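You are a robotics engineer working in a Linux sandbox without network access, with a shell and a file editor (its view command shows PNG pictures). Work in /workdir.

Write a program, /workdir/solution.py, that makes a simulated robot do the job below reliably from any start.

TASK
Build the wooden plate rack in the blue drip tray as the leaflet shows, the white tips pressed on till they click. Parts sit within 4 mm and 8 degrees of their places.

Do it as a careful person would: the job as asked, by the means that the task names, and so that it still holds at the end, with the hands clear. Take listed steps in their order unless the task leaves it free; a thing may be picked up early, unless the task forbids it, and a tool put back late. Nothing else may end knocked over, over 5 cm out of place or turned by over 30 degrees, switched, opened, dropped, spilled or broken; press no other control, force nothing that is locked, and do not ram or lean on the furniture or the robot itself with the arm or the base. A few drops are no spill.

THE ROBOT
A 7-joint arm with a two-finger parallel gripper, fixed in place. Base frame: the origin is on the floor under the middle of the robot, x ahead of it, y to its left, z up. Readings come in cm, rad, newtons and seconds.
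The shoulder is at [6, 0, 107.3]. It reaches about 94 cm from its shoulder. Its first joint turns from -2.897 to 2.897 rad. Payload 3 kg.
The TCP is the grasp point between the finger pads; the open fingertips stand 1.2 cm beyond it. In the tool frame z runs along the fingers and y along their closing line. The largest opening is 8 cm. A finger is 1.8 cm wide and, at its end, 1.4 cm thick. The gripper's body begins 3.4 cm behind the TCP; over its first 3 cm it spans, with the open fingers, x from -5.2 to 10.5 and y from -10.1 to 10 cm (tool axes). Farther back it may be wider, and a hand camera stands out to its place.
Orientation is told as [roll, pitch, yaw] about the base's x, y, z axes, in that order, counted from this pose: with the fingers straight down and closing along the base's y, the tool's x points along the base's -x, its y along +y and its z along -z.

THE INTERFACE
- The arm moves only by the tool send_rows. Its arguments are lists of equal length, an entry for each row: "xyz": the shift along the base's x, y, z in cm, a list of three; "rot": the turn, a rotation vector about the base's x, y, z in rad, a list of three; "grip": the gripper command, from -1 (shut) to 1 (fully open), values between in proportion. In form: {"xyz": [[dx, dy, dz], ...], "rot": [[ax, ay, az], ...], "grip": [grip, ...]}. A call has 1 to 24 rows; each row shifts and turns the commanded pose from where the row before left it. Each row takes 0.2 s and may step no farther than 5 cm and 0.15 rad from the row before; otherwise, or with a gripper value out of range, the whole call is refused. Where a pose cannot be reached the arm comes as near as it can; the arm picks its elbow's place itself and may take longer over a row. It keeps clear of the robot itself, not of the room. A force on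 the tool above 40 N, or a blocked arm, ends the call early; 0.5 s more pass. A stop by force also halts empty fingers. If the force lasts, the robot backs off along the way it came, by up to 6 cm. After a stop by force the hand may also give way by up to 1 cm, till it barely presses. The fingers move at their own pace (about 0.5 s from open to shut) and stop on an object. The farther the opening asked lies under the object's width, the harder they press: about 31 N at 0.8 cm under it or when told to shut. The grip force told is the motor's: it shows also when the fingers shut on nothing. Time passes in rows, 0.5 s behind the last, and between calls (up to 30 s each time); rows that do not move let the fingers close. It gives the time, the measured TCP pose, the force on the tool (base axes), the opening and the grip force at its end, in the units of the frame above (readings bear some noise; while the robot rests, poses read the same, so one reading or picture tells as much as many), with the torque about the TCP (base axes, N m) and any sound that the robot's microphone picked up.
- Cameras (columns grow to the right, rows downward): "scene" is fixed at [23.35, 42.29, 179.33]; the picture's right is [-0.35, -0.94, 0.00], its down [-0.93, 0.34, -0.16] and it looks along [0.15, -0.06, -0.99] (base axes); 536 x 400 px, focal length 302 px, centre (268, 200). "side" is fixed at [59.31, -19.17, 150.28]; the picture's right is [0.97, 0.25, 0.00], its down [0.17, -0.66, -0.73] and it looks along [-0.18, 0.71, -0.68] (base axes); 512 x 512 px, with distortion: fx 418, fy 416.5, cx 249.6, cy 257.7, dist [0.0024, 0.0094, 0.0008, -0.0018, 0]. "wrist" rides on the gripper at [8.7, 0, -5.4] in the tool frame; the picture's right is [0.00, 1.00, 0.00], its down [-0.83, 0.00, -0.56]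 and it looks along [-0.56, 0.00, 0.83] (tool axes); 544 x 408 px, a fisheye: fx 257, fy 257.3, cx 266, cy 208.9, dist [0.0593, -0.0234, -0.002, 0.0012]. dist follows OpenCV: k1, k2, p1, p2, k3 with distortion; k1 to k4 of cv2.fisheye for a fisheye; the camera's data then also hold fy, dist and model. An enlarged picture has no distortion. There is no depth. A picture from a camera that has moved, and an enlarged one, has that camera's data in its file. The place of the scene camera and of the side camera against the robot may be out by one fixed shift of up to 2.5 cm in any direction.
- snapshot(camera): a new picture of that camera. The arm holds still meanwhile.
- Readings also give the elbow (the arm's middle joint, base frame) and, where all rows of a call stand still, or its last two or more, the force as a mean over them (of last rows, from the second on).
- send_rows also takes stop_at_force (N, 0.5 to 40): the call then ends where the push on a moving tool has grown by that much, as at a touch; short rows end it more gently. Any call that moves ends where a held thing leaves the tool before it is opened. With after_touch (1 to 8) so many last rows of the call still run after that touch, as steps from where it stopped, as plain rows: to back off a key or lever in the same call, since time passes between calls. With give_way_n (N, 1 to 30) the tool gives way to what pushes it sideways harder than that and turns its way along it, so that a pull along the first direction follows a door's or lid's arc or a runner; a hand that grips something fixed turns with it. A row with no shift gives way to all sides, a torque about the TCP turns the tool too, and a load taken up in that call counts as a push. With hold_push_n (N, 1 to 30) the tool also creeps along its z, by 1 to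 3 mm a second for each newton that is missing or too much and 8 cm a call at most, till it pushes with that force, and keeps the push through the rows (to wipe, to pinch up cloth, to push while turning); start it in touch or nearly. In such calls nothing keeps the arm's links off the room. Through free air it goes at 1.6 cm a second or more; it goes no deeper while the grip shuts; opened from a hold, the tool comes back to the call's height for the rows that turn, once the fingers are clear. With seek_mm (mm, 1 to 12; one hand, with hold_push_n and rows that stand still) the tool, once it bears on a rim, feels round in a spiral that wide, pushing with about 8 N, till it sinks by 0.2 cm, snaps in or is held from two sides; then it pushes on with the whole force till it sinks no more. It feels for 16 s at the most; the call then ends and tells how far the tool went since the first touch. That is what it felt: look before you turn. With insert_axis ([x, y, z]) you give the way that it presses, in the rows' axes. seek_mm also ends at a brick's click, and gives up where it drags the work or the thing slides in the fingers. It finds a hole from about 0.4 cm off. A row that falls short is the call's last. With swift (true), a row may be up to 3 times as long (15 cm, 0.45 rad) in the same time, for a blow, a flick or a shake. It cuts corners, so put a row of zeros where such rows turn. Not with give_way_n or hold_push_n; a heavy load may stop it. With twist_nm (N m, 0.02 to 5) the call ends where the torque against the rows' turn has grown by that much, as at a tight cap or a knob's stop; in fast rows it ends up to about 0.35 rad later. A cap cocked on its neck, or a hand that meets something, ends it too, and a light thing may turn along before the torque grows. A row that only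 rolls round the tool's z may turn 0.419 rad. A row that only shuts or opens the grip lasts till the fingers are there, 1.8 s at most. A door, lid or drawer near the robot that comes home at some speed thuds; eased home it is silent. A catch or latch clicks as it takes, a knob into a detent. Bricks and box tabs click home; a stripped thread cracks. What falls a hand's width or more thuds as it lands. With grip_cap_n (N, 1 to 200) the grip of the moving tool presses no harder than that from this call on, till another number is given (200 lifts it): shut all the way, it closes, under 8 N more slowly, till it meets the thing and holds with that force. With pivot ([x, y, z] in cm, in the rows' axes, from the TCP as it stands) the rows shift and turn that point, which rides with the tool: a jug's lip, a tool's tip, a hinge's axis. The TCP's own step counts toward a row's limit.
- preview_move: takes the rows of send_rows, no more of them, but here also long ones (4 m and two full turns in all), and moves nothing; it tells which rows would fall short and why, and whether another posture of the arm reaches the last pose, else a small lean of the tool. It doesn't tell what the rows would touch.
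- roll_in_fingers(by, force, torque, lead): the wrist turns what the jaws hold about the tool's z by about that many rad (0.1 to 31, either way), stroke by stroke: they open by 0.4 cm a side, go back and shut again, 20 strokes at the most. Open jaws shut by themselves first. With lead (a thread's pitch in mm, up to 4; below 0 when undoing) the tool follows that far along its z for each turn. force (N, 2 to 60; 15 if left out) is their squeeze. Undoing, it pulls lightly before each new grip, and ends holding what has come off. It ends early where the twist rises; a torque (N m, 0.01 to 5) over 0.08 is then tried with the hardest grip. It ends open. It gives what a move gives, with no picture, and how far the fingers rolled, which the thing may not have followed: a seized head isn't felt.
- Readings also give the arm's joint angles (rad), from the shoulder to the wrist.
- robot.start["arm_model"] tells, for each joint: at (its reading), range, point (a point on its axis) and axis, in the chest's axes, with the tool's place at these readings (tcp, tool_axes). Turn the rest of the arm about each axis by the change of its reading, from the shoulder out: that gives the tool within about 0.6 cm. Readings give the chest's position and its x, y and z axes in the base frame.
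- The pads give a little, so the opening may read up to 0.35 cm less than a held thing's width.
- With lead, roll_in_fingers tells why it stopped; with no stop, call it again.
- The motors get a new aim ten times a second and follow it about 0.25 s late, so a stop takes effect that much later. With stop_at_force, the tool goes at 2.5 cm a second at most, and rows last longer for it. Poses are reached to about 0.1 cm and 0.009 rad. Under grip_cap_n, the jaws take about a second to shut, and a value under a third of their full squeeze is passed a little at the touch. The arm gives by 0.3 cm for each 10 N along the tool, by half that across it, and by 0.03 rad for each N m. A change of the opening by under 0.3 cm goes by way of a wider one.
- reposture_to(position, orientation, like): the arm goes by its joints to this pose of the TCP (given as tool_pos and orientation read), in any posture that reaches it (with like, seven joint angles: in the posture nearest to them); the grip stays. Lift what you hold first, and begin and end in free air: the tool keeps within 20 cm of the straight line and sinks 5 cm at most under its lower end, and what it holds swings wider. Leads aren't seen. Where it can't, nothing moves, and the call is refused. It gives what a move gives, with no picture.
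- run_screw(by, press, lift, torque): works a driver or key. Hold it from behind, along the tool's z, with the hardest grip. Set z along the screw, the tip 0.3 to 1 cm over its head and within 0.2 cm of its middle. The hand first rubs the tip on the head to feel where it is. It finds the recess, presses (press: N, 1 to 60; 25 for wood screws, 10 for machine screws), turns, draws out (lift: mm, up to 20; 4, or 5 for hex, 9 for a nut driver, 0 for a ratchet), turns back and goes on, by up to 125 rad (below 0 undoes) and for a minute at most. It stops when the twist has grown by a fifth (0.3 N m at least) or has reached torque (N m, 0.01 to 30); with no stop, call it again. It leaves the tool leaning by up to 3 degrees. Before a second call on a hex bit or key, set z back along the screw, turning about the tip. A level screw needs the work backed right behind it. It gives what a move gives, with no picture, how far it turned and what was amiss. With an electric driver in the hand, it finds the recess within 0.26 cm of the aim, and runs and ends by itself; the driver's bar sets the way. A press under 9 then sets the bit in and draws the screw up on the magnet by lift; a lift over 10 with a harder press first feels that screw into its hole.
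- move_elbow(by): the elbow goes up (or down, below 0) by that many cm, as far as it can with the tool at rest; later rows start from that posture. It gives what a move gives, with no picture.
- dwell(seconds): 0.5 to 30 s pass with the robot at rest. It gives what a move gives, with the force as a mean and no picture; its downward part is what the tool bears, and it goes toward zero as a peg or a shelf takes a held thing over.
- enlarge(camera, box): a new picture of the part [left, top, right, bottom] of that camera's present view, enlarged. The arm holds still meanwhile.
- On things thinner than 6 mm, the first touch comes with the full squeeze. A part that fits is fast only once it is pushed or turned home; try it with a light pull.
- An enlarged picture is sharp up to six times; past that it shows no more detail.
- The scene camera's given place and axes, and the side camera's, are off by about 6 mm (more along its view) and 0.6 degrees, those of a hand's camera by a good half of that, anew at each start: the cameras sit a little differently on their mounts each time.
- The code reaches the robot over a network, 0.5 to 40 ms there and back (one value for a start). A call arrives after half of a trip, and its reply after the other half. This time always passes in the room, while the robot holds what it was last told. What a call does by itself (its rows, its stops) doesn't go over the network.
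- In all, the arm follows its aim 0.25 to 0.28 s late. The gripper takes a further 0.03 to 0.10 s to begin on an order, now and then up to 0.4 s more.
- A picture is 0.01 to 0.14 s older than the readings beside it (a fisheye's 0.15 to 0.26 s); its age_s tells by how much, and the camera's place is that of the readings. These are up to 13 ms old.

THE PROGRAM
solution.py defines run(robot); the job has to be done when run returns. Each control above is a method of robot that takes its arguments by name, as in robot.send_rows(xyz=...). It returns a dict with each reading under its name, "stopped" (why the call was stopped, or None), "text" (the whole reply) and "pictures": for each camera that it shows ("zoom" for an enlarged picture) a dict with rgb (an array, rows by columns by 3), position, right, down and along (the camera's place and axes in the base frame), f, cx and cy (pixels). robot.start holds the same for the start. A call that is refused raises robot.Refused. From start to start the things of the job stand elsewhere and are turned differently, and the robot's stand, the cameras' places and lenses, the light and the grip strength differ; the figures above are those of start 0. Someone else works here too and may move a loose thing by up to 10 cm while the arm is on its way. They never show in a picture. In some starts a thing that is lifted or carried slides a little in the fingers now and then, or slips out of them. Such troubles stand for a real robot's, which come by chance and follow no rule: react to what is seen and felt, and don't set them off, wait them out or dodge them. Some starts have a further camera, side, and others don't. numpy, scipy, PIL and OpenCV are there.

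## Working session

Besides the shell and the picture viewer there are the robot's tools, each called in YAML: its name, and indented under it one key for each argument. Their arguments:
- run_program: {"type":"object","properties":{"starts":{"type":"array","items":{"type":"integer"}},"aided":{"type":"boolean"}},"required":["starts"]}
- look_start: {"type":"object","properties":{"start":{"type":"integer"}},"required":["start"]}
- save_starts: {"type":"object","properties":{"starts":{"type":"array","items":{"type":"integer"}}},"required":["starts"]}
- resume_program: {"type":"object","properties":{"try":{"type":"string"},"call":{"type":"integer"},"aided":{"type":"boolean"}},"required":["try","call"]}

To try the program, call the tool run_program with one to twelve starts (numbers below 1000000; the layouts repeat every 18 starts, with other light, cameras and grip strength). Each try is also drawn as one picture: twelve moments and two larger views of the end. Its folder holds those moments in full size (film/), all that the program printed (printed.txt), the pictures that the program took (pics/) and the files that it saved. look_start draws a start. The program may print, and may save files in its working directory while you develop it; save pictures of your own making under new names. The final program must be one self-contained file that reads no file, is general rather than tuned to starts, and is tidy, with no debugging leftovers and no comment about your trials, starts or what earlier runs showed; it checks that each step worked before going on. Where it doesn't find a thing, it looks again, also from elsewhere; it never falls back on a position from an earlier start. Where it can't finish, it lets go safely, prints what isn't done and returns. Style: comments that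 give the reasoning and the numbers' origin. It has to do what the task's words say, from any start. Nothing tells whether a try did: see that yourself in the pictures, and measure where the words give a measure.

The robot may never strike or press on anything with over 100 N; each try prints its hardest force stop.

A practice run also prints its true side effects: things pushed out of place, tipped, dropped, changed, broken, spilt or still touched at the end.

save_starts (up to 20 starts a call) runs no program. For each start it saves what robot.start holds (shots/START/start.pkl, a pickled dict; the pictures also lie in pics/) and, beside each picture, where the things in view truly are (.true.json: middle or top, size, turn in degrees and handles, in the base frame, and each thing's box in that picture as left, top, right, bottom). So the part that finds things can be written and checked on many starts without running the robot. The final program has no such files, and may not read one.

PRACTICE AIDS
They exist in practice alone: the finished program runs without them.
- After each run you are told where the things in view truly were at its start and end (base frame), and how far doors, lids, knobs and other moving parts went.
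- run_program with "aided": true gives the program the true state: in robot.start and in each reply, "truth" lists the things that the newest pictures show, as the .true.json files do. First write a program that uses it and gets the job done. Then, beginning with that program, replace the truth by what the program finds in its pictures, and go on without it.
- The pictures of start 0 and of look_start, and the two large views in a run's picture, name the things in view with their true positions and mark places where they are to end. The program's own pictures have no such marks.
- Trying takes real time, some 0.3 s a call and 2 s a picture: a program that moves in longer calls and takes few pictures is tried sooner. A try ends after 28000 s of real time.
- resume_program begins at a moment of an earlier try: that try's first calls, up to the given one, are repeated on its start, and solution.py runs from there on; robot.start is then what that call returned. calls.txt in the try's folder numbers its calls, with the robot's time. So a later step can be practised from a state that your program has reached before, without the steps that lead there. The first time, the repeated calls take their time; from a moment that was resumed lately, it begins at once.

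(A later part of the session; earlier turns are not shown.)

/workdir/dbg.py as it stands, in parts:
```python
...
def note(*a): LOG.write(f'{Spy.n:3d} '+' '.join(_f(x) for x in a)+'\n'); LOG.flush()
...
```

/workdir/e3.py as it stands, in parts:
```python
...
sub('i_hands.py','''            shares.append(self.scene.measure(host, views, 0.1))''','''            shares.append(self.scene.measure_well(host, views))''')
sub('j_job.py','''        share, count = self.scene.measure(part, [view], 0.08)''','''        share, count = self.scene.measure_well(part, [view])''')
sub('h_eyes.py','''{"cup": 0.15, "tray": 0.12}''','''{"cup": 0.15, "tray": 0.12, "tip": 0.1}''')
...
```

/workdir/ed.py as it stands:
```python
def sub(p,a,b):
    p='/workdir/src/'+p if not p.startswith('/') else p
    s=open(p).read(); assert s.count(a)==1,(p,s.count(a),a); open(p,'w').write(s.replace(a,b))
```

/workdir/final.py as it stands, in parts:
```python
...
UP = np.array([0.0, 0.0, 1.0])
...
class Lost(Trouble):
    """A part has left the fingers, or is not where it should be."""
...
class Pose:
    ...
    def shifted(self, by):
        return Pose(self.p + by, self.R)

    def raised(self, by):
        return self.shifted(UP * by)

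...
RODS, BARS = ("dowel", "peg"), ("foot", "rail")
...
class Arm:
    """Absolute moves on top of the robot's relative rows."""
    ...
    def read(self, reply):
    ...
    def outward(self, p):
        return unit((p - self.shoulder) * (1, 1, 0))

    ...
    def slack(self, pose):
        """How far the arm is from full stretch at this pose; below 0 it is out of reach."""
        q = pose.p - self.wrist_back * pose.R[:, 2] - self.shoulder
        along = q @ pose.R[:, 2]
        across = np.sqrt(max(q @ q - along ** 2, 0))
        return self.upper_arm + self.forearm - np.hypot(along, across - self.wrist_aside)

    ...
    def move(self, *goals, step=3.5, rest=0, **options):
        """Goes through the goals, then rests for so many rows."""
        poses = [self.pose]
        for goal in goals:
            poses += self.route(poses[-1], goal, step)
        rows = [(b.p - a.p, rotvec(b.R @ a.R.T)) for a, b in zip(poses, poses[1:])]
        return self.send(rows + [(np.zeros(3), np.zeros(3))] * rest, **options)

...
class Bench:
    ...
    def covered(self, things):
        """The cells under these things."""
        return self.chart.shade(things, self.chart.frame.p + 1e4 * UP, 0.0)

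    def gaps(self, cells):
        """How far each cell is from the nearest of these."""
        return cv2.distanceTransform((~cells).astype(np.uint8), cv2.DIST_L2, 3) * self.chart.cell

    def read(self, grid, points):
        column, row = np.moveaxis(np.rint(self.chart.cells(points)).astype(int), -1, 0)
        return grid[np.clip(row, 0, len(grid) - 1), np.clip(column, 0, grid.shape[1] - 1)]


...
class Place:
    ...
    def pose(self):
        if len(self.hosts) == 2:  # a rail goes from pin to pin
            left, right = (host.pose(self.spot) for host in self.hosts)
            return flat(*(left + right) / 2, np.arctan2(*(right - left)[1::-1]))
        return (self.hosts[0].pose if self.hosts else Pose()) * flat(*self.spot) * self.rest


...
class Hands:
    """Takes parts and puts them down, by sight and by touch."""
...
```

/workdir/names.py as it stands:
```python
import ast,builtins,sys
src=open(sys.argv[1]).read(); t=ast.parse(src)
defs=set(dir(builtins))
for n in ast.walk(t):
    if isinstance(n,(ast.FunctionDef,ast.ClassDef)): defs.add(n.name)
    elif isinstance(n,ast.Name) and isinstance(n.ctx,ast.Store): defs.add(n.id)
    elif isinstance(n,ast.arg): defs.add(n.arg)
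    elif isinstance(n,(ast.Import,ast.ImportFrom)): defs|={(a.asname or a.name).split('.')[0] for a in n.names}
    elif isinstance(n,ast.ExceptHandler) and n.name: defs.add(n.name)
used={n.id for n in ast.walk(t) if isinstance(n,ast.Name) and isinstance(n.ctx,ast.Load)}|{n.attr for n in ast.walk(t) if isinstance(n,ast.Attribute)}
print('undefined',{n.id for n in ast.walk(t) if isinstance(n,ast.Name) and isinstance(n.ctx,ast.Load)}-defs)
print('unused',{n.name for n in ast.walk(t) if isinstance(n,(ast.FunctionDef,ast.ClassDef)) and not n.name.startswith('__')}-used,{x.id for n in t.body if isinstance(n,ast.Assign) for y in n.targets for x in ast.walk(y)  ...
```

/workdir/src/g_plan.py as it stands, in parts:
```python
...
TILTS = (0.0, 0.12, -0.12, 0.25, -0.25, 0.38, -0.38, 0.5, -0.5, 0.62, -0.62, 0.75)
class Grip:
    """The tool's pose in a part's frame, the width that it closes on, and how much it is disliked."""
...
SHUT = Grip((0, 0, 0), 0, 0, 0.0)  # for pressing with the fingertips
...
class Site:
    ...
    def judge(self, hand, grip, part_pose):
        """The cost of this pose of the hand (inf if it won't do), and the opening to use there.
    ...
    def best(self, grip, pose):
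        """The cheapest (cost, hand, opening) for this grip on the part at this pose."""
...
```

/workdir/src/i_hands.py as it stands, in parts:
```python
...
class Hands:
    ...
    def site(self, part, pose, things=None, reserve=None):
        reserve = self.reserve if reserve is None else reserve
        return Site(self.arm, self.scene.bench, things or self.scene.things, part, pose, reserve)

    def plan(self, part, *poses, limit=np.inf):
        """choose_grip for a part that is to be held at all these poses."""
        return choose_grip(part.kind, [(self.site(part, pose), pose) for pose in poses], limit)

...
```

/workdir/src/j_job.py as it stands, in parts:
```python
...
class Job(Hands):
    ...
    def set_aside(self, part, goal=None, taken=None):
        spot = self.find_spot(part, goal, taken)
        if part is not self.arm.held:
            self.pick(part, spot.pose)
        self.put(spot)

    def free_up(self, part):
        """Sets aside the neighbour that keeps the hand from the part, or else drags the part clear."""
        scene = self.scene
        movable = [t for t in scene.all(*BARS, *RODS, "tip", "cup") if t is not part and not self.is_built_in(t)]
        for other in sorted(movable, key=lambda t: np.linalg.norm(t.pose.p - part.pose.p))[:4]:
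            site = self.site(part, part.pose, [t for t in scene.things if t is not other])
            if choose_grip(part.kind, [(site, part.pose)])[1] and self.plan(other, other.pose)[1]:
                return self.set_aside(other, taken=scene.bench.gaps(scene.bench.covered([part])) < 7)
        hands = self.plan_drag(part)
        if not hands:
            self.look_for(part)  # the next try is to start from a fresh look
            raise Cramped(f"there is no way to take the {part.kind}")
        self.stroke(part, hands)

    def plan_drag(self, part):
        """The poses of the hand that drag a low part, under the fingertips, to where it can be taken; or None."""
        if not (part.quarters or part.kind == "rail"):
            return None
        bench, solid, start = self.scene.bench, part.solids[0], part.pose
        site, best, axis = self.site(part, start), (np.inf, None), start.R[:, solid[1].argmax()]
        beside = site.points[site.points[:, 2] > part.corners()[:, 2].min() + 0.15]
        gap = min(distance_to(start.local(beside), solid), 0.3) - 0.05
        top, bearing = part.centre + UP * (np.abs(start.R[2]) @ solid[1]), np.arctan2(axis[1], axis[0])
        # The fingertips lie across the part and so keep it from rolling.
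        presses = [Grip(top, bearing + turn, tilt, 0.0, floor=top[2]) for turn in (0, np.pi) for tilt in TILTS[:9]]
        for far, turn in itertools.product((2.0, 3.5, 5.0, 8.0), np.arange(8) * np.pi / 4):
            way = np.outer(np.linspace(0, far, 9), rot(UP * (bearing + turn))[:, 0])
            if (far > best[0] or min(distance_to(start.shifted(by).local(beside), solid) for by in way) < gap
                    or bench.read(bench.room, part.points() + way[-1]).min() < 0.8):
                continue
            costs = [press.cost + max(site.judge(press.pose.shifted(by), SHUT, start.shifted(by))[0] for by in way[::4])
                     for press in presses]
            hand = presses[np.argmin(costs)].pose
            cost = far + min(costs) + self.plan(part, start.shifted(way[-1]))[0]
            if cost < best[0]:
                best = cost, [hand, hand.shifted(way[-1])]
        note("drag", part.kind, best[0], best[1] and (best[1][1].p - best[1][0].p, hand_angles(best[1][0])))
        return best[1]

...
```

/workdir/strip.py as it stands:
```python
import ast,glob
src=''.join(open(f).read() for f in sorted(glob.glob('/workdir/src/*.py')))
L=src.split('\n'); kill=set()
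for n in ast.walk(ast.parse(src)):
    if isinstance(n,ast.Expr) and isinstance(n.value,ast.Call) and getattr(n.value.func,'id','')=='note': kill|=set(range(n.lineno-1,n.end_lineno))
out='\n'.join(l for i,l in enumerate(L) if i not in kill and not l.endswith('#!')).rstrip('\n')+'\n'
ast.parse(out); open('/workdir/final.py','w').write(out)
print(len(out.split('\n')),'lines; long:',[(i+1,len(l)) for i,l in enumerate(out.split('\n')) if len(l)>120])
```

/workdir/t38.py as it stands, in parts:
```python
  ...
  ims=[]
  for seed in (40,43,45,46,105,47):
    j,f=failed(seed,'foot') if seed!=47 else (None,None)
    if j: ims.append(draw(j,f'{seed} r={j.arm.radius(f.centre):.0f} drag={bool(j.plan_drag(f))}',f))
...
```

View /workdir/m.png

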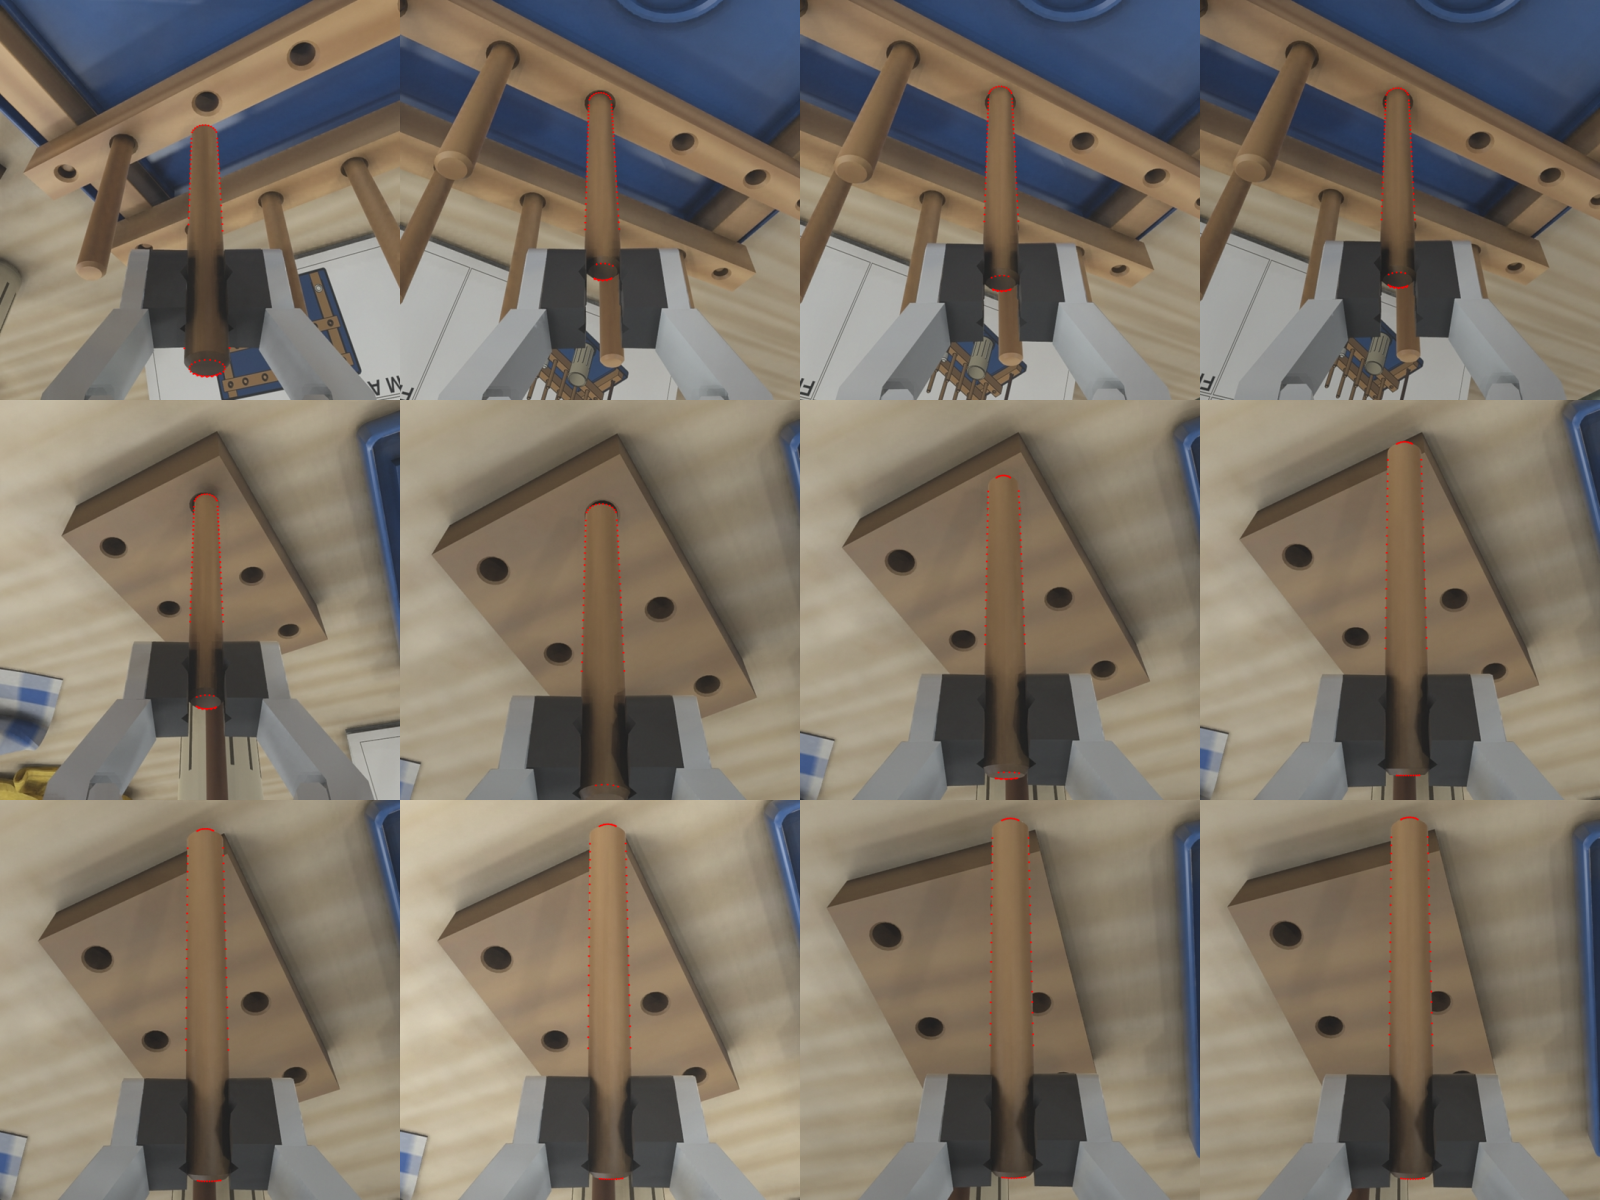

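```bash
cd /workdir && cat > e_.py <<'EOF'
from ed import sub
sub('j_job.py','''                return self.set_aside(other, taken=scene.bench.gaps(scene.bench.covered([part])) < 7)
''','''                with contextlib.suppress(Cramped):  # there is no spot for a rod while both stands are full
                    return self.set_aside(other, taken=scene.bench.gaps(scene.bench.covered([part])) < 7)
''')
sub('j_job.py','''        # The fingertips lie across the part and so keep it from rolling.
        presses = [Grip(top, bearing + turn, tilt, 0.0, floor=top[2]) for turn in (0, np.pi) for tilt in TILTS[:9]]
        for far, turn in itertools.product((2.0, 3.5, 5.0, 8.0), np.arange(8) * np.pi / 4):
''','''        # The fingertips lie across a round part and so keep it from rolling; a bar takes them any way round.
        turns = np.arange(8) * np.pi / 4
        presses = [Grip(top, bearing + turn, tilt, 0.0, floor=top[2])
                   for turn in (turns if part.kind in BARS else turns[::4]) for tilt in TILTS[:9]]
        presses = [press for press in presses if np.isfinite(site.judge(press.pose, SHUT, start)[0])]
        for far, turn in itertools.product((2.0, 3.5, 5.0, 8.0, 11.0), turns) if presses else ():
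''')
EOF
python3 e_.py; pkill -f mc2.py; export OMP_NUM_THREADS=1; (timeout 500 python3 mc2.py 40,43,45,46,105,47, > o1.txt 2>&1 &); timeout 500 python3 mc2.py 90 108 2 > o2.txt 2>&1; sleep 30; cat o1.txt o2.txt | sed "s/np.float64//g; s/[(),']//g" | cut -c1-200
```

```text
Traceback most recent call last:
  File "/workdir/mc2.py" line 29 in <module>
    seeds=[intx for x in sys.argv[1].split] if  in sys.argv[1] else rangeintsys.argv[1]intsys.argv[2]intsys.argv[3]
           ~~~^^^
ValueError: invalid literal for int with base 10: 
90 0 foot ok 5 [fell 1 aside foot roll 0 slide 4.0] set 22
92 2 foot ok 5 [fell 1 aside foot roll 0] set 12
94 4 foot ok 5 [fell 0 aside rail slide 8.0] set 23
96 6 foot FAIL 1 [fell 3] {there is no way to take the foot.} 12
98 8 foot ok 5 [fell 3 aside foot roll 0 slide 6.0] set 32
100 10 foot FAIL 1 [fell 3] {there is no way to take the foot.} 2
102 12 foot ok 5 [fell 0 slide 5.0] set 13
104 14 foot ok 5 [fell 3 aside foot roll 0] set 6
106 16 foot ok 5 [fell 3 aside foot roll 0 slide 5.0] set 15
```

```bash
cd /workdir && export OMP_NUM_THREADS=1; sed -i 's/for seed in (40,43,45,46,105,47):/for seed in map(int,sys.argv[1:]):/; s/ if seed!=47 else (None,None)//' t38.py; (timeout 500 python3 mc2.py 40,43,45,46,105,47 > o1.txt 2>&1 &); python3 t38.py 96 100 46; sleep 60; cat o1.txt | sed "s/np.float64//g; s/[(),']//g" | cut -c1-200
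```

```text
40 4 foot ok 5 [fell 3 drag aside foot roll 0 aside rail slide 8.0] {there is no way to take the foot.} 41
43 7 foot ok 5 [fell 1 drag aside foot roll 0] set 16
45 9 foot ok 5 [fell 1 drag aside foot roll 0] set 15
46 10 foot FAIL 1 [fell 3] {there is no way to take the foot.} 2
```

View /workdir/m.png

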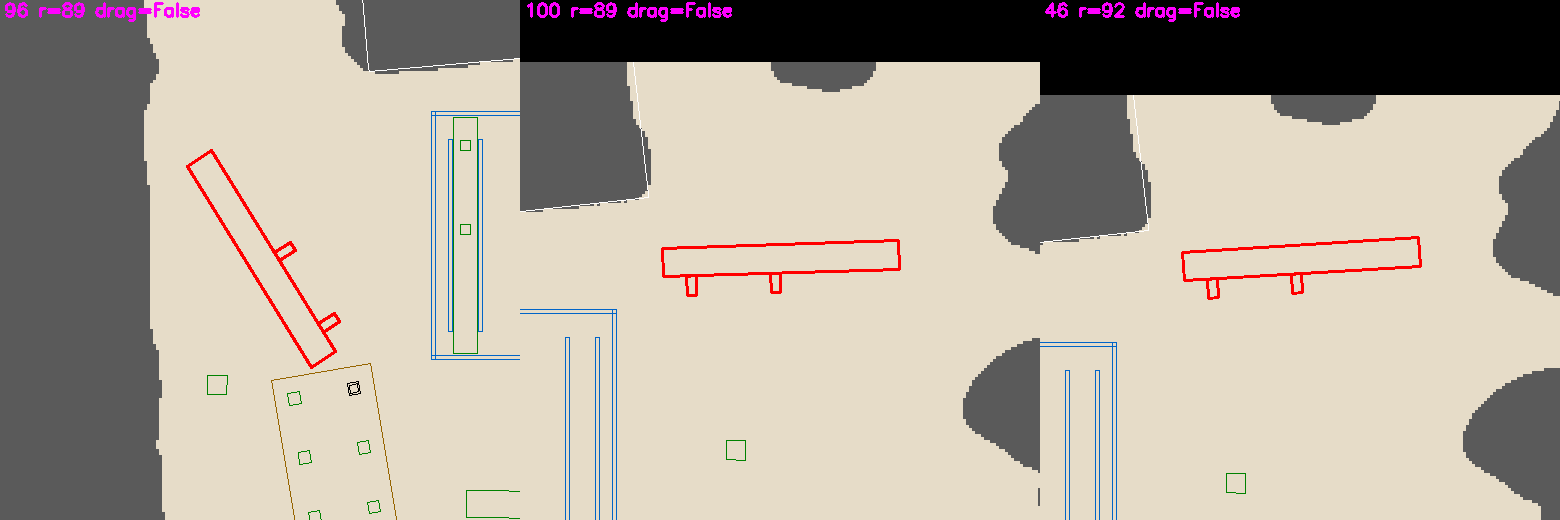

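```bash
cd /workdir && cat > e_.py <<'EOF'
from ed import sub
sub('j_job.py','''        turns = np.arange(8) * np.pi / 4
        presses = [Grip(top, bearing + turn, tilt, 0.0, floor=top[2])
                   for turn in (turns if part.kind in BARS else turns[::4]) for tilt in TILTS[:9]]
        presses = [press for press in presses if np.isfinite(site.judge(press.pose, SHUT, start)[0])]
        for far, turn in itertools.product((2.0, 3.5, 5.0, 8.0, 11.0), turns) if presses else ():
''','''        turns = np.arange(16) * np.pi / 8
        kinds = ((0, -4, 4, -7, 7), turns, TILTS) if part.kind in BARS else ((0,), turns[::8], TILTS[:9])
        presses = [Grip(top + by * axis, bearing + turn, tilt, 0.0, abs(by), top[2])
                   for by, turn, tilt in itertools.product(*kinds)]
        costs = np.array([press.cost + site.judge(press.pose, SHUT, start)[0] for press in presses])
        presses = [presses[k] for k in costs.argsort()[:20]]
        for far, turn in itertools.product((2.0, 3.5, 5.0, 8.0, 11.0), turns[::2]):
''')
sub('j_job.py','''            cost = far + min(costs) + self.plan(part, start.shifted(way[-1]))[0]
''','''            cost = far + min(costs)
            cost += self.plan(part, start.shifted(way[-1]))[0] if cost < best[0] else 0
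''')
EOF
python3 e_.py; export OMP_NUM_THREADS=1; (timeout 500 python3 mc2.py 40,43,45,105,47 > o1.txt 2>&1 &); timeout 500 python3 mc2.py 46,96,100,21,30 > o2.txt 2>&1; sleep 10; cat o1.txt o2.txt | sed "s/np.float64//g; s/[(),']//g" | cut -c1-200
```

```text
40 4 foot ok 5 [fell 3 drag aside foot roll 0 aside rail slide 8.0] {there is no way to take the foot.} 79
43 7 foot ok 5 [fell 1 drag aside foot roll 0] set 22
45 9 foot ok 5 [fell 1 drag aside foot roll 0] set 18
105 15 foot ok 5 [fell 1 drag aside foot roll 0] set 37
47 11 foot ok 5 [fell 3 drag aside foot roll 0 slide 6.0] set 67
46 10 foot FAIL 1 [fell 3] {there is no way to take the foot.} 4
96 6 foot FAIL 1 [fell 3] {there is no way to take the foot.} 21
100 10 foot ok 5 [fell 3 drag aside foot roll 0 slide 7.0] set 26
21 3 rail ok 5 [fell 3 drag roll 0] set 45
30 12 rail ok 5 [fell 0 drag slide 5.0] set 32
```

```bash
cd /workdir && cat slip.py; echo ------; cat drop4.py
```

```text
# practice harness: lets parts slip out on purpose during the lift
SLIP={'foot':.3,'rail':.3,'dowel':.35,'peg':.15}
_pick=Hands.pick; _send=Arm.send; _st={'arm':False,'n':0,'rng':None}
def pick(self,part,goal):
    _pick(self,part,goal)
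    if _st['rng'] is None: _st['rng']=np.random.default_rng(int(self.robot.start['pictures']['wrist']['rgb'].sum()%100000))
    if not hasattr(part,'drops'):
        part.drops=1; _st['arm']=_st['rng'].random()<SLIP.get(part.kind,0)
def send(self,rows,**o):
    if _st['arm'] and self.held and len(rows)>=6:
        _st['arm']=False; k=int(_st['rng'].integers(2,5)); rows=(rows+[(np.zeros(3),np.zeros(3))]*3)[:k+4]
        g=[-1.0]*k+[(self.width+.7)/4-1]*2+[-1.0]*2
        self.read(self.robot.send_rows(xyz=[[float(v) for v in r[0]] for r in rows],rot=[[float(v) for v in r[1]] for r in rows],grip=g))
        note('DROP',self.held.kind,k,self.width); return _send(self,[(np.zeros(3),np.zeros(3))])
    return _send(self,rows,**o)
Hands.pick=pick; Arm.send=send
_att=Job.attempt
def attempt(self,step,*a):
    try: return _att(self,step,*a)
    except GivenUp:
        if not(a and a[0].kind in('dowel',)): raise
        note('GIVENUP',a[0].name); self.let_go()
        self.scene.lost.clear(); a[0].part=Thing(a[0].kind,a[0].pose())
        for t in self.scene.all('dowel'):
            if t.quarters: t.kind='stray'
Job.attempt=attempt
for D in (SOLIDS,CIRCLES,CHAMFERS): D['stray']=D['dowel']

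_hold=Arm.hold
def hold(self,part,seat=None):
    if part is None and self.held is not None and self.held.kind in('peg','tip') and not getattr(self.held,'leant',0) and _st['rng'].random()<.5:
        self.held.leant=1; a=_st['rng'].uniform(0,6.28); note('LEAN',self.held.kind); _hold(self,None)
        self.move(self.pose.shifted(.8*np.array([np.cos(a),np.sin(a),0])),step=.2,rest=2,stop_at_force=4)
    _hold(self,part,seat)
Arm.hold=hold
------

# practice harness: the cup slips out at its first lift; then it is brought into the ring
_pick=Hands.pick; _send=Arm.send; _st={'arm':False}
def pick(self,part,goal):
    _pick(self,part,goal)
    if not hasattr(part,'drops') and part.kind in DROPS: part.drops=1; _st['arm']=True
def send(self,rows,**o):
    if _st['arm'] and self.held and len(rows)>=4:
        _st['arm']=False; k=6; z=np.zeros(3); rg=np.random.default_rng(int(self.robot.start['pictures']['wrist']['rgb'].sum()%100000)); ow=self.outward(self.pose.p); a=rg.uniform(0,6.28); ax=np.array([np.cos(a),np.sin(a),0]); inw=np.clip(self.radius(self.pose.p)-72,0,9); rows=[(UP*3,z)]*2+[(-ow*inw/3,ax*.13)]*3+[(z,ax*.13)]+[(z,z)]*4
        g=[-1.0]*k+[1.0]*4
        self.read(self.robot.send_rows(xyz=[[float(v) for v in r[0]] for r in rows],rot=[[float(v) for v in r[1]] for r in rows],grip=g))
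        note('DROP',self.held.kind,k,self.width); _send(self,[(UP*4,z)]*3) if 0 else None; h=self.held; self.held=None; self.opening=8; _send(self,[(UP*4,z)]*3+[(z,-ax*.13)]*4); raise Lost(h,'was dropped')
    return _send(self,rows,**o)
Hands.pick=pick; Arm.send=send
DROPS=('cup',)
_lay=lay_out
def lay_out(tray): return _lay(tray)[-1:]
```

```bash
cd /workdir && cat > slide2.py <<'EOF'

# practice harness: long slides (by a shallow grip that the model is not told of) and tumbling drops of bars
RANGE={'dowel':(1.1,2.25),'peg':(1.3,2.6),'cup':(1.0,1.9),'tip':(.5,1.1),'rail':(.5,1.0),'foot':(.3,.7)}
_app=Hands.approach; _pick=Hands.pick; _send=Arm.send; _st={'arm':None,'rng':None,'pick':False,'n':{}}
def approach(self,part,goal):
    grip,hand=_app(self,part,goal)
    if _st['rng'] is None: _st['rng']=np.random.default_rng(int(self.robot.start['pictures']['wrist']['rgb'].sum()%100000))
    if _st['pick'] and part.kind in RANGE and not part.quarters and not hasattr(part,'slid') and (part.kind not in BARS or hasattr(part,'drops')) and _st['rng'].random()<.7:
        part.slid=d=_st['rng'].uniform(*RANGE[part.kind]); hand=hand.raised(d); self.arm.move(hand,step=.5,rest=2); part.pose=part.pose.raised(d); note('SLIDE',part.kind,d)
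    return grip,hand
def pick(self,part,goal):
    _st['pick']=True
    try: _pick(self,part,goal)
    finally: _st['pick']=False
    if part.kind in BARS and not hasattr(part,'drops'):
        part.drops=1; n=_st['n'][part.kind]=_st['n'].get(part.kind,0)+1
        if n==1: _st['arm']=part.pose.R[:,part.solids[0][1].argmax()]*_st['rng'].choice([-1,1])
def send(self,rows,**o):
    if _st['arm'] is not None and self.held and len(rows)>=4:
        ax=_st['arm']; _st['arm']=None; z=np.zeros(3); far=self.slack(self.pose)<8; k=3 if far else 5
        rows=[(UP*3,z)]*(3 if self.held.kind=='rail' else 4)+[(-self.outward(self.pose.p)*.8*far,ax*.13)]*k+[(z,z)]*2; g=[-1.0]*len(rows)+[0.3]*3; rows+=[(z,z)]*3+[(UP*3,-ax*.13)]*k; g+=[-1.]*k
        self.read(self.robot.send_rows(xyz=[[float(v) for v in r[0]] for r in rows],rot=[[float(v) for v in r[1]] for r in rows],grip=g))
        note('DROP',self.held.kind,self.width); h=self.held; self.held=None; h.pose=h.pose.raised(-20); raise Lost(h,'was dropped')
    return _send(self,rows,**o)
Hands.approach=approach; Hands.pick=pick; Arm.send=send
EOF
cat src/*.py dbg.py slide2.py > solution.py; python3 -c "import ast;ast.parse(open('solution.py').read())"; python3 strip.py; python3 names.py final.py
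```

```text
2412 lines; long: [(1926, 121)]
undefined set()
unused set() set()
```

run_program:
  starts: [198,202,205,209,212,213]

```text
start 198: the program ran to its end; ended at 1885 s after 883 calls; force stops 0; side effects: none; picture: runs/033_start198/film.png
truly, at the start (base frame, cm): blue drip tray middle [51.6, 58.1, 74.8], turned -45.0 degrees; rack foot middle [28.5, 62.3, 76.0], turned -52.0 degrees; rack rail middle [40.3, 42.9, 75.0], turned -45.0 degrees; pale dowel middle [11.4, 67.1, 78.8], turned -61.0 degrees; pale dowel middle [13.9, 62.7, 78.8], turned -61.0 degrees; pale dowel middle [15.8, 69.5, 78.8], turned -61.0 degrees; pale dowel middle [18.2, 65.1, 78.8], turned -61.0 degrees; pale dowel middle [20.2, 71.9, 78.8], turned -61.0 degrees; dark peg middle [22.6, 67.6, 80.5], turned -61.0 degrees; rack foot middle [66.6, 45.9, 76.0], turned -38.0 degrees; rack rail middle [41.0, 48.5, 75.0], turned -43.0 degrees; pale dowel middle [61.8, 24.2, 78.8], turned -14.0 degrees; pale dowel middle [66.6, 23.0, 78.8], turned -14.0 degrees; pale dowel middle [63.0, 29.0, 78.8], turned -14.0 degrees; pale dowel middle [67.8, 27.9, 78.8], turned -14.0 degrees; pale dowel middle [64.2, 33.9, 78.8], turned -14.0 degrees
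truly, at the end (base frame, cm): blue drip tray middle [49.6, 56.2, 74.8], turned -44.0 degrees; rack foot middle [58.6, 47.6, 76.4], turned -44.0 degrees; rack rail middle [50.0, 56.6, 77.8], turned -44.0 degrees; pale dowel middle [46.8, 59.7, 81.3], turned -44.0 degrees; pale dowel middle [51.5, 64.8, 81.3], turned -75.0 degrees; pale dowel middle [48.3, 67.9, 81.3], turned -104.0 degrees; pale dowel middle [50.0, 56.6, 81.3], turned -178.0 degrees; pale dowel middle [54.8, 61.7, 81.3], turned -75.0 degrees; dark peg middle [36.1, 60.3, 80.8], turned -74.0 degrees; rack foot middle [40.6, 65.0, 76.4], turned -44.0 degrees; rack rail middle [54.8, 61.7, 77.8], turned -44.0 degrees; pale dowel middle [58.0, 58.5, 81.3], turned 45.0 degrees; pale dowel middle [53.2, 53.5, 81.3], turned 46.0 degrees; pale dowel middle [56.5, 50.4, 81.3], turned 1.0 degrees; pale dowel middle [43.5, 62.8, 81.3], turned 136.0 degrees; pale dowel middle [61.2, 55.4, 81.3], turned -104.0 degrees
Trouble: the foot was dropped.
Trouble: the rail was dropped.
Trouble: the tip does not show as the right tip.
The lost tip is not to be seen.
Trouble: no tip is left in sight.
The lost tip is not to be seen.
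Trouble: no tip is left in sight.
The lost tip is not to be seen.
Trouble: no tip is left in sight.
The lost tip is not to be seen.
Trouble: no tip is left in sight.
The lost tip is not to be seen.
Trouble: no tip is left in sight.
missing ['right tip', 'cup']
done 17 real 2906 cpu 454

start 202: the program ran to its end; ended at 1260 s after 285 calls; force stops 0; side effects: none; picture: runs/033_start202/film.png
truly, at the start (base frame, cm): blue drip tray middle [62.8, 52.0, 74.8], turned -48.0 degrees; rack foot middle [48.8, 68.5, 76.0], turned -55.0 degrees; rack rail middle [45.0, 39.7, 75.0], turned -39.0 degrees; pale dowel middle [27.6, 63.7, 78.8], turned -42.0 degrees; pale dowel middle [31.3, 60.3, 78.8], turned -42.0 degrees; pale dowel middle [31.0, 67.4, 78.8], turned -42.0 degrees; pale dowel middle [34.7, 64.0, 78.8], turned -42.0 degrees; pale dowel middle [34.4, 71.1, 78.8], turned -42.0 degrees; dark peg middle [38.1, 67.7, 80.5], turned -42.0 degrees; rack foot middle [78.6, 36.0, 76.0], turned -46.0 degrees; rack rail middle [53.4, 39.3, 75.0], turned -47.0 degrees; pale dowel middle [72.4, 20.9, 78.8], turned -39.0 degrees; pale dowel middle [76.3, 17.7, 78.8], turned -39.0 degrees; pale dowel middle [75.5, 24.8, 78.8], turned -39.0 degrees; pale dowel middle [79.4, 21.6, 78.8], turned -39.0 degrees; pale dowel middle [78.7, 28.7, 78.8], turned -39.0 degrees
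truly, at the end (base frame, cm): blue drip tray middle [62.8, 52.0, 74.8], turned -48.0 degrees; rack foot middle [43.3, 71.7, 76.6], turned 142.0 degrees; rack rail middle [45.0, 39.7, 75.0], turned -39.0 degrees; pale dowel middle [27.6, 63.7, 78.8], turned -42.0 degrees; pale dowel middle [31.3, 60.3, 78.8], turned -42.0 degrees; pale dowel middle [31.0, 67.4, 78.8], turned -42.0 degrees; pale dowel middle [34.7, 64.0, 78.8], turned -42.0 degrees; pale dowel middle [34.4, 71.1, 78.8], turned -42.0 degrees; dark peg middle [38.1, 67.7, 80.5], turned -42.0 degrees; rack foot middle [54.5, 61.4, 76.4], turned -48.0 degrees; rack rail middle [53.4, 39.3, 75.0], turned -47.0 degrees; pale dowel middle [72.4, 20.9, 78.8], turned -39.0 degrees; pale dowel middle [76.3, 17.7, 78.8], turned -39.0 degrees; pale dowel middle [75.5, 24.8, 78.8], turned -39.0 degrees; pale dowel middle [79.4, 21.6, 78.8], turned -39.0 degrees; pale dowel middle [78.7, 28.7, 78.8], turned -39.0 degrees
Trouble: the foot was dropped.
The lost foot is not to be seen.
The lost foot is not to be seen.
Trouble: no foot is left in sight.
The lost foot is not to be seen.
Trouble: no foot is left in sight.
The lost foot is not to be seen.
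Trouble: no foot is left in sight.
The lost foot is not to be seen.
Trouble: no foot is left in sight.
The lost foot is not to be seen.
Trouble: no foot is left in sight.
The lost foot is not to be seen.
Trouble: no foot is left in sight.
missing ['right foot', 'front rail', 'back rail', 'dowel 1 of the back rail', 'dowel 2 of the back rail', 'dowel 3 of the back rail', 'dowel 4 of the back rail', 'dowel 5 of the back rail', 'dowel 1 of the front rail', 'dowel 2 of the front rail', 'dowel 3 of the front rail', 'dowel 4 of the front rail', 'dowel 5 of the front rail', 'left peg', 'right peg', 'left tip', 'right tip', 'cup']
done 1 real 3134 cpu 1454

start 205: the program ran to its end; ended at 1967 s after 885 calls; force stops 0; side effects: none; picture: runs/033_start205/film.png
truly, at the start (base frame, cm): blue drip tray middle [70.8, 10.8, 74.8], turned -95.0 degrees; rack foot middle [73.1, 31.3, 76.0], turned -90.0 degrees; rack rail middle [50.2, 16.0, 75.0], turned -92.0 degrees; pale dowel middle [58.1, 45.3, 78.8], turned -110.0 degrees; pale dowel middle [56.5, 40.6, 78.8], turned -110.0 degrees; pale dowel middle [62.9, 43.6, 78.8], turned -110.0 degrees; pale dowel middle [61.2, 38.9, 78.8], turned -110.0 degrees; pale dowel middle [67.6, 41.9, 78.8], turned -110.0 degrees; dark peg middle [65.9, 37.2, 80.5], turned -110.0 degrees; rack foot middle [57.1, -26.1, 76.0], turned -93.0 degrees; rack rail middle [55.3, 13.8, 75.0], turned -93.0 degrees; pale dowel middle [50.1, -14.7, 78.8], turned -96.0 degrees; pale dowel middle [49.6, -19.7, 78.8], turned -96.0 degrees; pale dowel middle [55.0, -15.3, 78.8], turned -96.0 degrees; pale dowel middle [54.5, -20.2, 78.8], turned -96.0 degrees; pale dowel middle [60.0, -15.8, 78.8], turned -96.0 degrees
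truly, at the end (base frame, cm): blue drip tray middle [70.9, 10.8, 74.8], turned -95.0 degrees; rack foot middle [70.0, -1.6, 76.4], turned -95.0 degrees; rack rail middle [78.4, 10.1, 77.8], turned -95.0 degrees; pale dowel middle [71.8, 15.3, 81.3], turned -95.0 degrees; pale dowel middle [78.7, 14.6, 81.3], turned -125.0 degrees; pale dowel middle [79.1, 19.1, 81.3], turned -155.0 degrees; pale dowel middle [71.4, 10.8, 81.3], turned 130.0 degrees; pale dowel middle [78.4, 10.2, 81.3], turned -125.0 degrees; dark peg middle [65.5, 23.9, 80.8], turned -110.0 degrees; rack foot middle [72.0, 23.3, 76.4], turned -95.0 degrees; rack rail middle [71.4, 10.8, 77.8], turned -95.0 degrees; pale dowel middle [78.0, 5.6, 81.3], turned -34.0 degrees; pale dowel middle [71.0, 6.3, 81.3], turned -50.0 degrees; pale dowel middle [70.7, 1.8, 81.3], turned 174.0 degrees; pale dowel middle [72.1, 19.7, 81.3], turned 130.0 degrees; pale dowel middle [77.7, 1.1, 81.3], turned -154.0 degrees
Trouble: the foot was dropped.
Trouble: there is no room to set the foot aside.
Trouble: the rail was dropped.
Trouble: the tip does not show as the right tip.
The lost tip is not to be seen.
Trouble: no tip is left in sight.
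The lost tip is not to be seen.
Trouble: no tip is left in sight.
The lost tip is not to be seen.
Trouble: no tip is left in sight.
The lost tip is not to be seen.
Trouble: no tip is left in sight.
The lost tip is not to be seen.
Trouble: no tip is left in sight.
missing ['right tip', 'cup']
done 17 real 3022 cpu 496

start 209: the program ran to its end; ended at 1757 s after 722 calls; force stops 0; side effects: none; picture: runs/033_start209/film.png
truly, at the start (base frame, cm): blue drip tray middle [54.9, 55.6, 74.8], turned -48.0 degrees; rack foot middle [39.9, 68.0, 76.0], turned -45.0 degrees; rack rail middle [34.0, 44.8, 75.0], turned -47.0 degrees; pale dowel middle [25.0, 69.5, 78.8], turned -22.0 degrees; pale dowel middle [29.6, 67.6, 78.8], turned -22.0 degrees; pale dowel middle [26.8, 74.1, 78.8], turned -22.0 degrees; pale dowel middle [31.5, 72.3, 78.8], turned -22.0 degrees; pale dowel middle [28.7, 78.7, 78.8], turned -22.0 degrees; dark peg middle [33.3, 76.9, 80.5], turned -22.0 degrees; rack foot middle [69.6, 41.4, 76.0], turned -43.0 degrees; rack rail middle [44.3, 44.7, 75.0], turned -40.0 degrees; pale dowel middle [60.6, 21.6, 78.8], turned -36.0 degrees; pale dowel middle [64.6, 18.7, 78.8], turned -36.0 degrees; pale dowel middle [63.5, 25.6, 78.8], turned -36.0 degrees; pale dowel middle [67.5, 22.7, 78.8], turned -36.0 degrees; pale dowel middle [66.4, 29.7, 78.8], turned -36.0 degrees
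truly, at the end (base frame, cm): blue drip tray middle [53.0, 54.0, 74.8], turned -48.0 degrees; rack foot middle [61.4, 44.8, 76.4], turned -48.0 degrees; rack rail middle [53.3, 54.3, 77.8], turned -47.0 degrees; pale dowel middle [55.3, 62.3, 81.3], turned -18.0 degrees; pale dowel middle [58.4, 59.0, 81.3], turned -47.0 degrees; pale dowel middle [53.3, 54.3, 81.3], turned -106.0 degrees; pale dowel middle [52.3, 65.6, 81.3], turned -167.0 degrees; pale dowel middle [47.1, 60.8, 81.3], turned -92.0 degrees; dark peg middle [56.6, 40.4, 80.8], turned -48.0 degrees; rack foot middle [44.4, 63.1, 76.4], turned -48.0 degrees; rack rail middle [58.4, 59.0, 77.8], turned -47.0 degrees; pale dowel middle [61.4, 55.7, 81.3], turned 13.0 degrees; pale dowel middle [56.4, 51.0, 81.3], turned -46.0 degrees; pale dowel middle [59.5, 47.7, 81.3], turned -138.0 degrees; pale dowel middle [50.2, 57.6, 81.3], turned -168.0 degrees; pale dowel middle [64.5, 52.4, 81.3], turned -107.0 degrees
Trouble: the foot was dropped.
Trouble: the rail was dropped.
Trouble: the tip is no longer where it was.
missing []
done 19 real 3047 cpu 657

start 212: the program ran to its end; ended at 1754 s after 718 calls; force stops 0; side effects: none; picture: runs/033_start212/film.png
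truly, at the start (base frame, cm): blue drip tray middle [48.5, 52.9, 74.8], turned -42.0 degrees; rack foot middle [35.6, 67.2, 76.0], turned 130.0 degrees; rack rail middle [31.0, 39.4, 75.0], turned -43.0 degrees; pale dowel middle [16.0, 62.9, 78.8], turned -45.0 degrees; pale dowel middle [19.5, 59.4, 78.8], turned -45.0 degrees; pale dowel middle [19.5, 66.5, 78.8], turned -45.0 degrees; pale dowel middle [23.1, 62.9, 78.8], turned -45.0 degrees; pale dowel middle [23.1, 70.0, 78.8], turned -45.0 degrees; dark peg middle [26.6, 66.5, 80.5], turned -45.0 degrees; rack foot middle [70.5, 46.3, 76.0], turned -39.0 degrees; rack rail middle [37.9, 40.5, 75.0], turned -45.0 degrees; pale dowel middle [59.6, 23.6, 78.8], turned -67.0 degrees; pale dowel middle [61.6, 19.0, 78.8], turned -67.0 degrees; pale dowel middle [64.2, 25.6, 78.8], turned -67.0 degrees; pale dowel middle [66.1, 21.0, 78.8], turned -67.0 degrees; pale dowel middle [68.7, 27.5, 78.8], turned -67.0 degrees
truly, at the end (base frame, cm): blue drip tray middle [48.5, 52.9, 74.8], turned -42.0 degrees; rack foot middle [57.8, 44.5, 76.4], turned -42.0 degrees; rack rail middle [53.5, 58.5, 77.8], turned -42.0 degrees; pale dowel middle [46.8, 64.4, 81.3], turned -43.0 degrees; pale dowel middle [53.5, 58.4, 81.3], turned -42.0 degrees; pale dowel middle [48.8, 53.3, 81.3], turned -117.0 degrees; pale dowel middle [45.4, 56.3, 81.3], turned -177.0 degrees; pale dowel middle [50.1, 61.5, 81.3], turned -43.0 degrees; dark peg middle [34.9, 56.4, 80.8], turned -44.0 degrees; rack foot middle [39.2, 61.3, 76.4], turned -42.0 degrees; rack rail middle [48.8, 53.3, 77.8], turned -42.0 degrees; pale dowel middle [60.2, 52.4, 81.3], turned -72.0 degrees; pale dowel middle [52.2, 50.3, 81.3], turned -72.0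 degrees; pale dowel middle [55.5, 47.3, 81.3], turned -132.0 degrees; pale dowel middle [42.1, 59.3, 81.3], turned -177.0 degrees; pale dowel middle [56.8, 55.4, 81.3], turned -131.0 degrees
Trouble: the foot was dropped.
Trouble: the rail was dropped.
Trouble: the rail has slipped out of the fingers.
Trouble: the tip has slipped out of the fingers.
missing []
done 19 real 2914 cpu 600

start 213: the program ran to its end; ended at 1372 s after 300 calls; force stops 0; side effects: none; picture: runs/033_start213/film.png
truly, at the start (base frame, cm): blue drip tray middle [44.8, 52.2, 74.8], turned -48.0 degrees; rack foot middle [22.6, 60.1, 76.0], turned -38.0 degrees; rack rail middle [36.3, 28.3, 75.0], turned -43.0 degrees; pale dowel middle [11.1, 67.2, 78.8], turned -54.0 degrees; pale dowel middle [14.0, 63.1, 78.8], turned -54.0 degrees; pale dowel middle [15.1, 70.1, 78.8], turned -54.0 degrees; pale dowel middle [18.1, 66.1, 78.8], turned -54.0 degrees; pale dowel middle [19.2, 73.1, 78.8], turned -54.0 degrees; dark peg middle [22.1, 69.0, 80.5], turned -54.0 degrees; rack foot middle [58.2, 37.5, 76.0], turned -40.0 degrees; rack rail middle [32.3, 39.9, 75.0], turned -41.0 degrees; pale dowel middle [55.7, 26.6, 78.8], turned -61.0 degrees; pale dowel middle [58.2, 22.2, 78.8], turned -61.0 degrees; pale dowel middle [60.1, 29.0, 78.8], turned -61.0 degrees; pale dowel middle [62.5, 24.6, 78.8], turned -61.0 degrees; pale dowel middle [64.5, 31.4, 78.8], turned -61.0 degrees
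truly, at the end (base frame, cm): blue drip tray middle [44.8, 52.2, 74.8], turned -48.0 degrees; rack foot middle [26.5, 57.2, 75.7], turned -41.0 degrees; rack rail middle [36.3, 28.3, 75.0], turned -43.0 degrees; pale dowel middle [11.1, 67.2, 78.8], turned -54.0 degrees; pale dowel middle [14.0, 63.1, 78.8], turned -54.0 degrees; pale dowel middle [15.1, 70.1, 78.8], turned -54.0 degrees; pale dowel middle [18.1, 66.1, 78.8], turned -54.0 degrees; pale dowel middle [19.2, 73.1, 78.8], turned -54.0 degrees; dark peg middle [22.1, 69.0, 80.5], turned -54.0 degrees; rack foot middle [36.3, 61.4, 76.4], turned -48.0 degrees; rack rail middle [32.3, 39.9, 75.0], turned -41.0 degrees; pale dowel middle [55.7, 26.6, 78.8], turned -61.0 degrees; pale dowel middle [58.2, 22.2, 78.8], turned -61.0 degrees; pale dowel middle [60.1, 29.0, 78.8], turned -61.0 degrees; pale dowel middle [62.5, 24.6, 78.8], turned -61.0 degrees; pale dowel middle [64.5, 31.4, 78.8], turned -61.0 degrees
Trouble: the foot was dropped.
The lost foot is not to be seen.
The lost foot is not to be seen.
Trouble: no foot is left in sight.
The lost foot is not to be seen.
Trouble: no foot is left in sight.
The lost foot is not to be seen.
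Trouble: no foot is left in sight.
The lost foot is not to be seen.
Trouble: no foot is left in sight.
The lost foot is not to be seen.
Trouble: no foot is left in sight.
The lost foot is not to be seen.
Trouble: no foot is left in sight.
missing ['right foot', 'front rail', 'back rail', 'dowel 1 of the back rail', 'dowel 2 of the back rail', 'dowel 3 of the back rail', 'dowel 4 of the back rail', 'dowel 5 of the back rail', 'dowel 1 of the front rail', 'dowel 2 of the front rail', 'dowel 3 of the front rail', 'dowel 4 of the front rail', 'dowel 5 of the front rail', 'left peg', 'right peg', 'left tip', 'right tip', 'cup']
done 1 real 3571 cpu 1842
```

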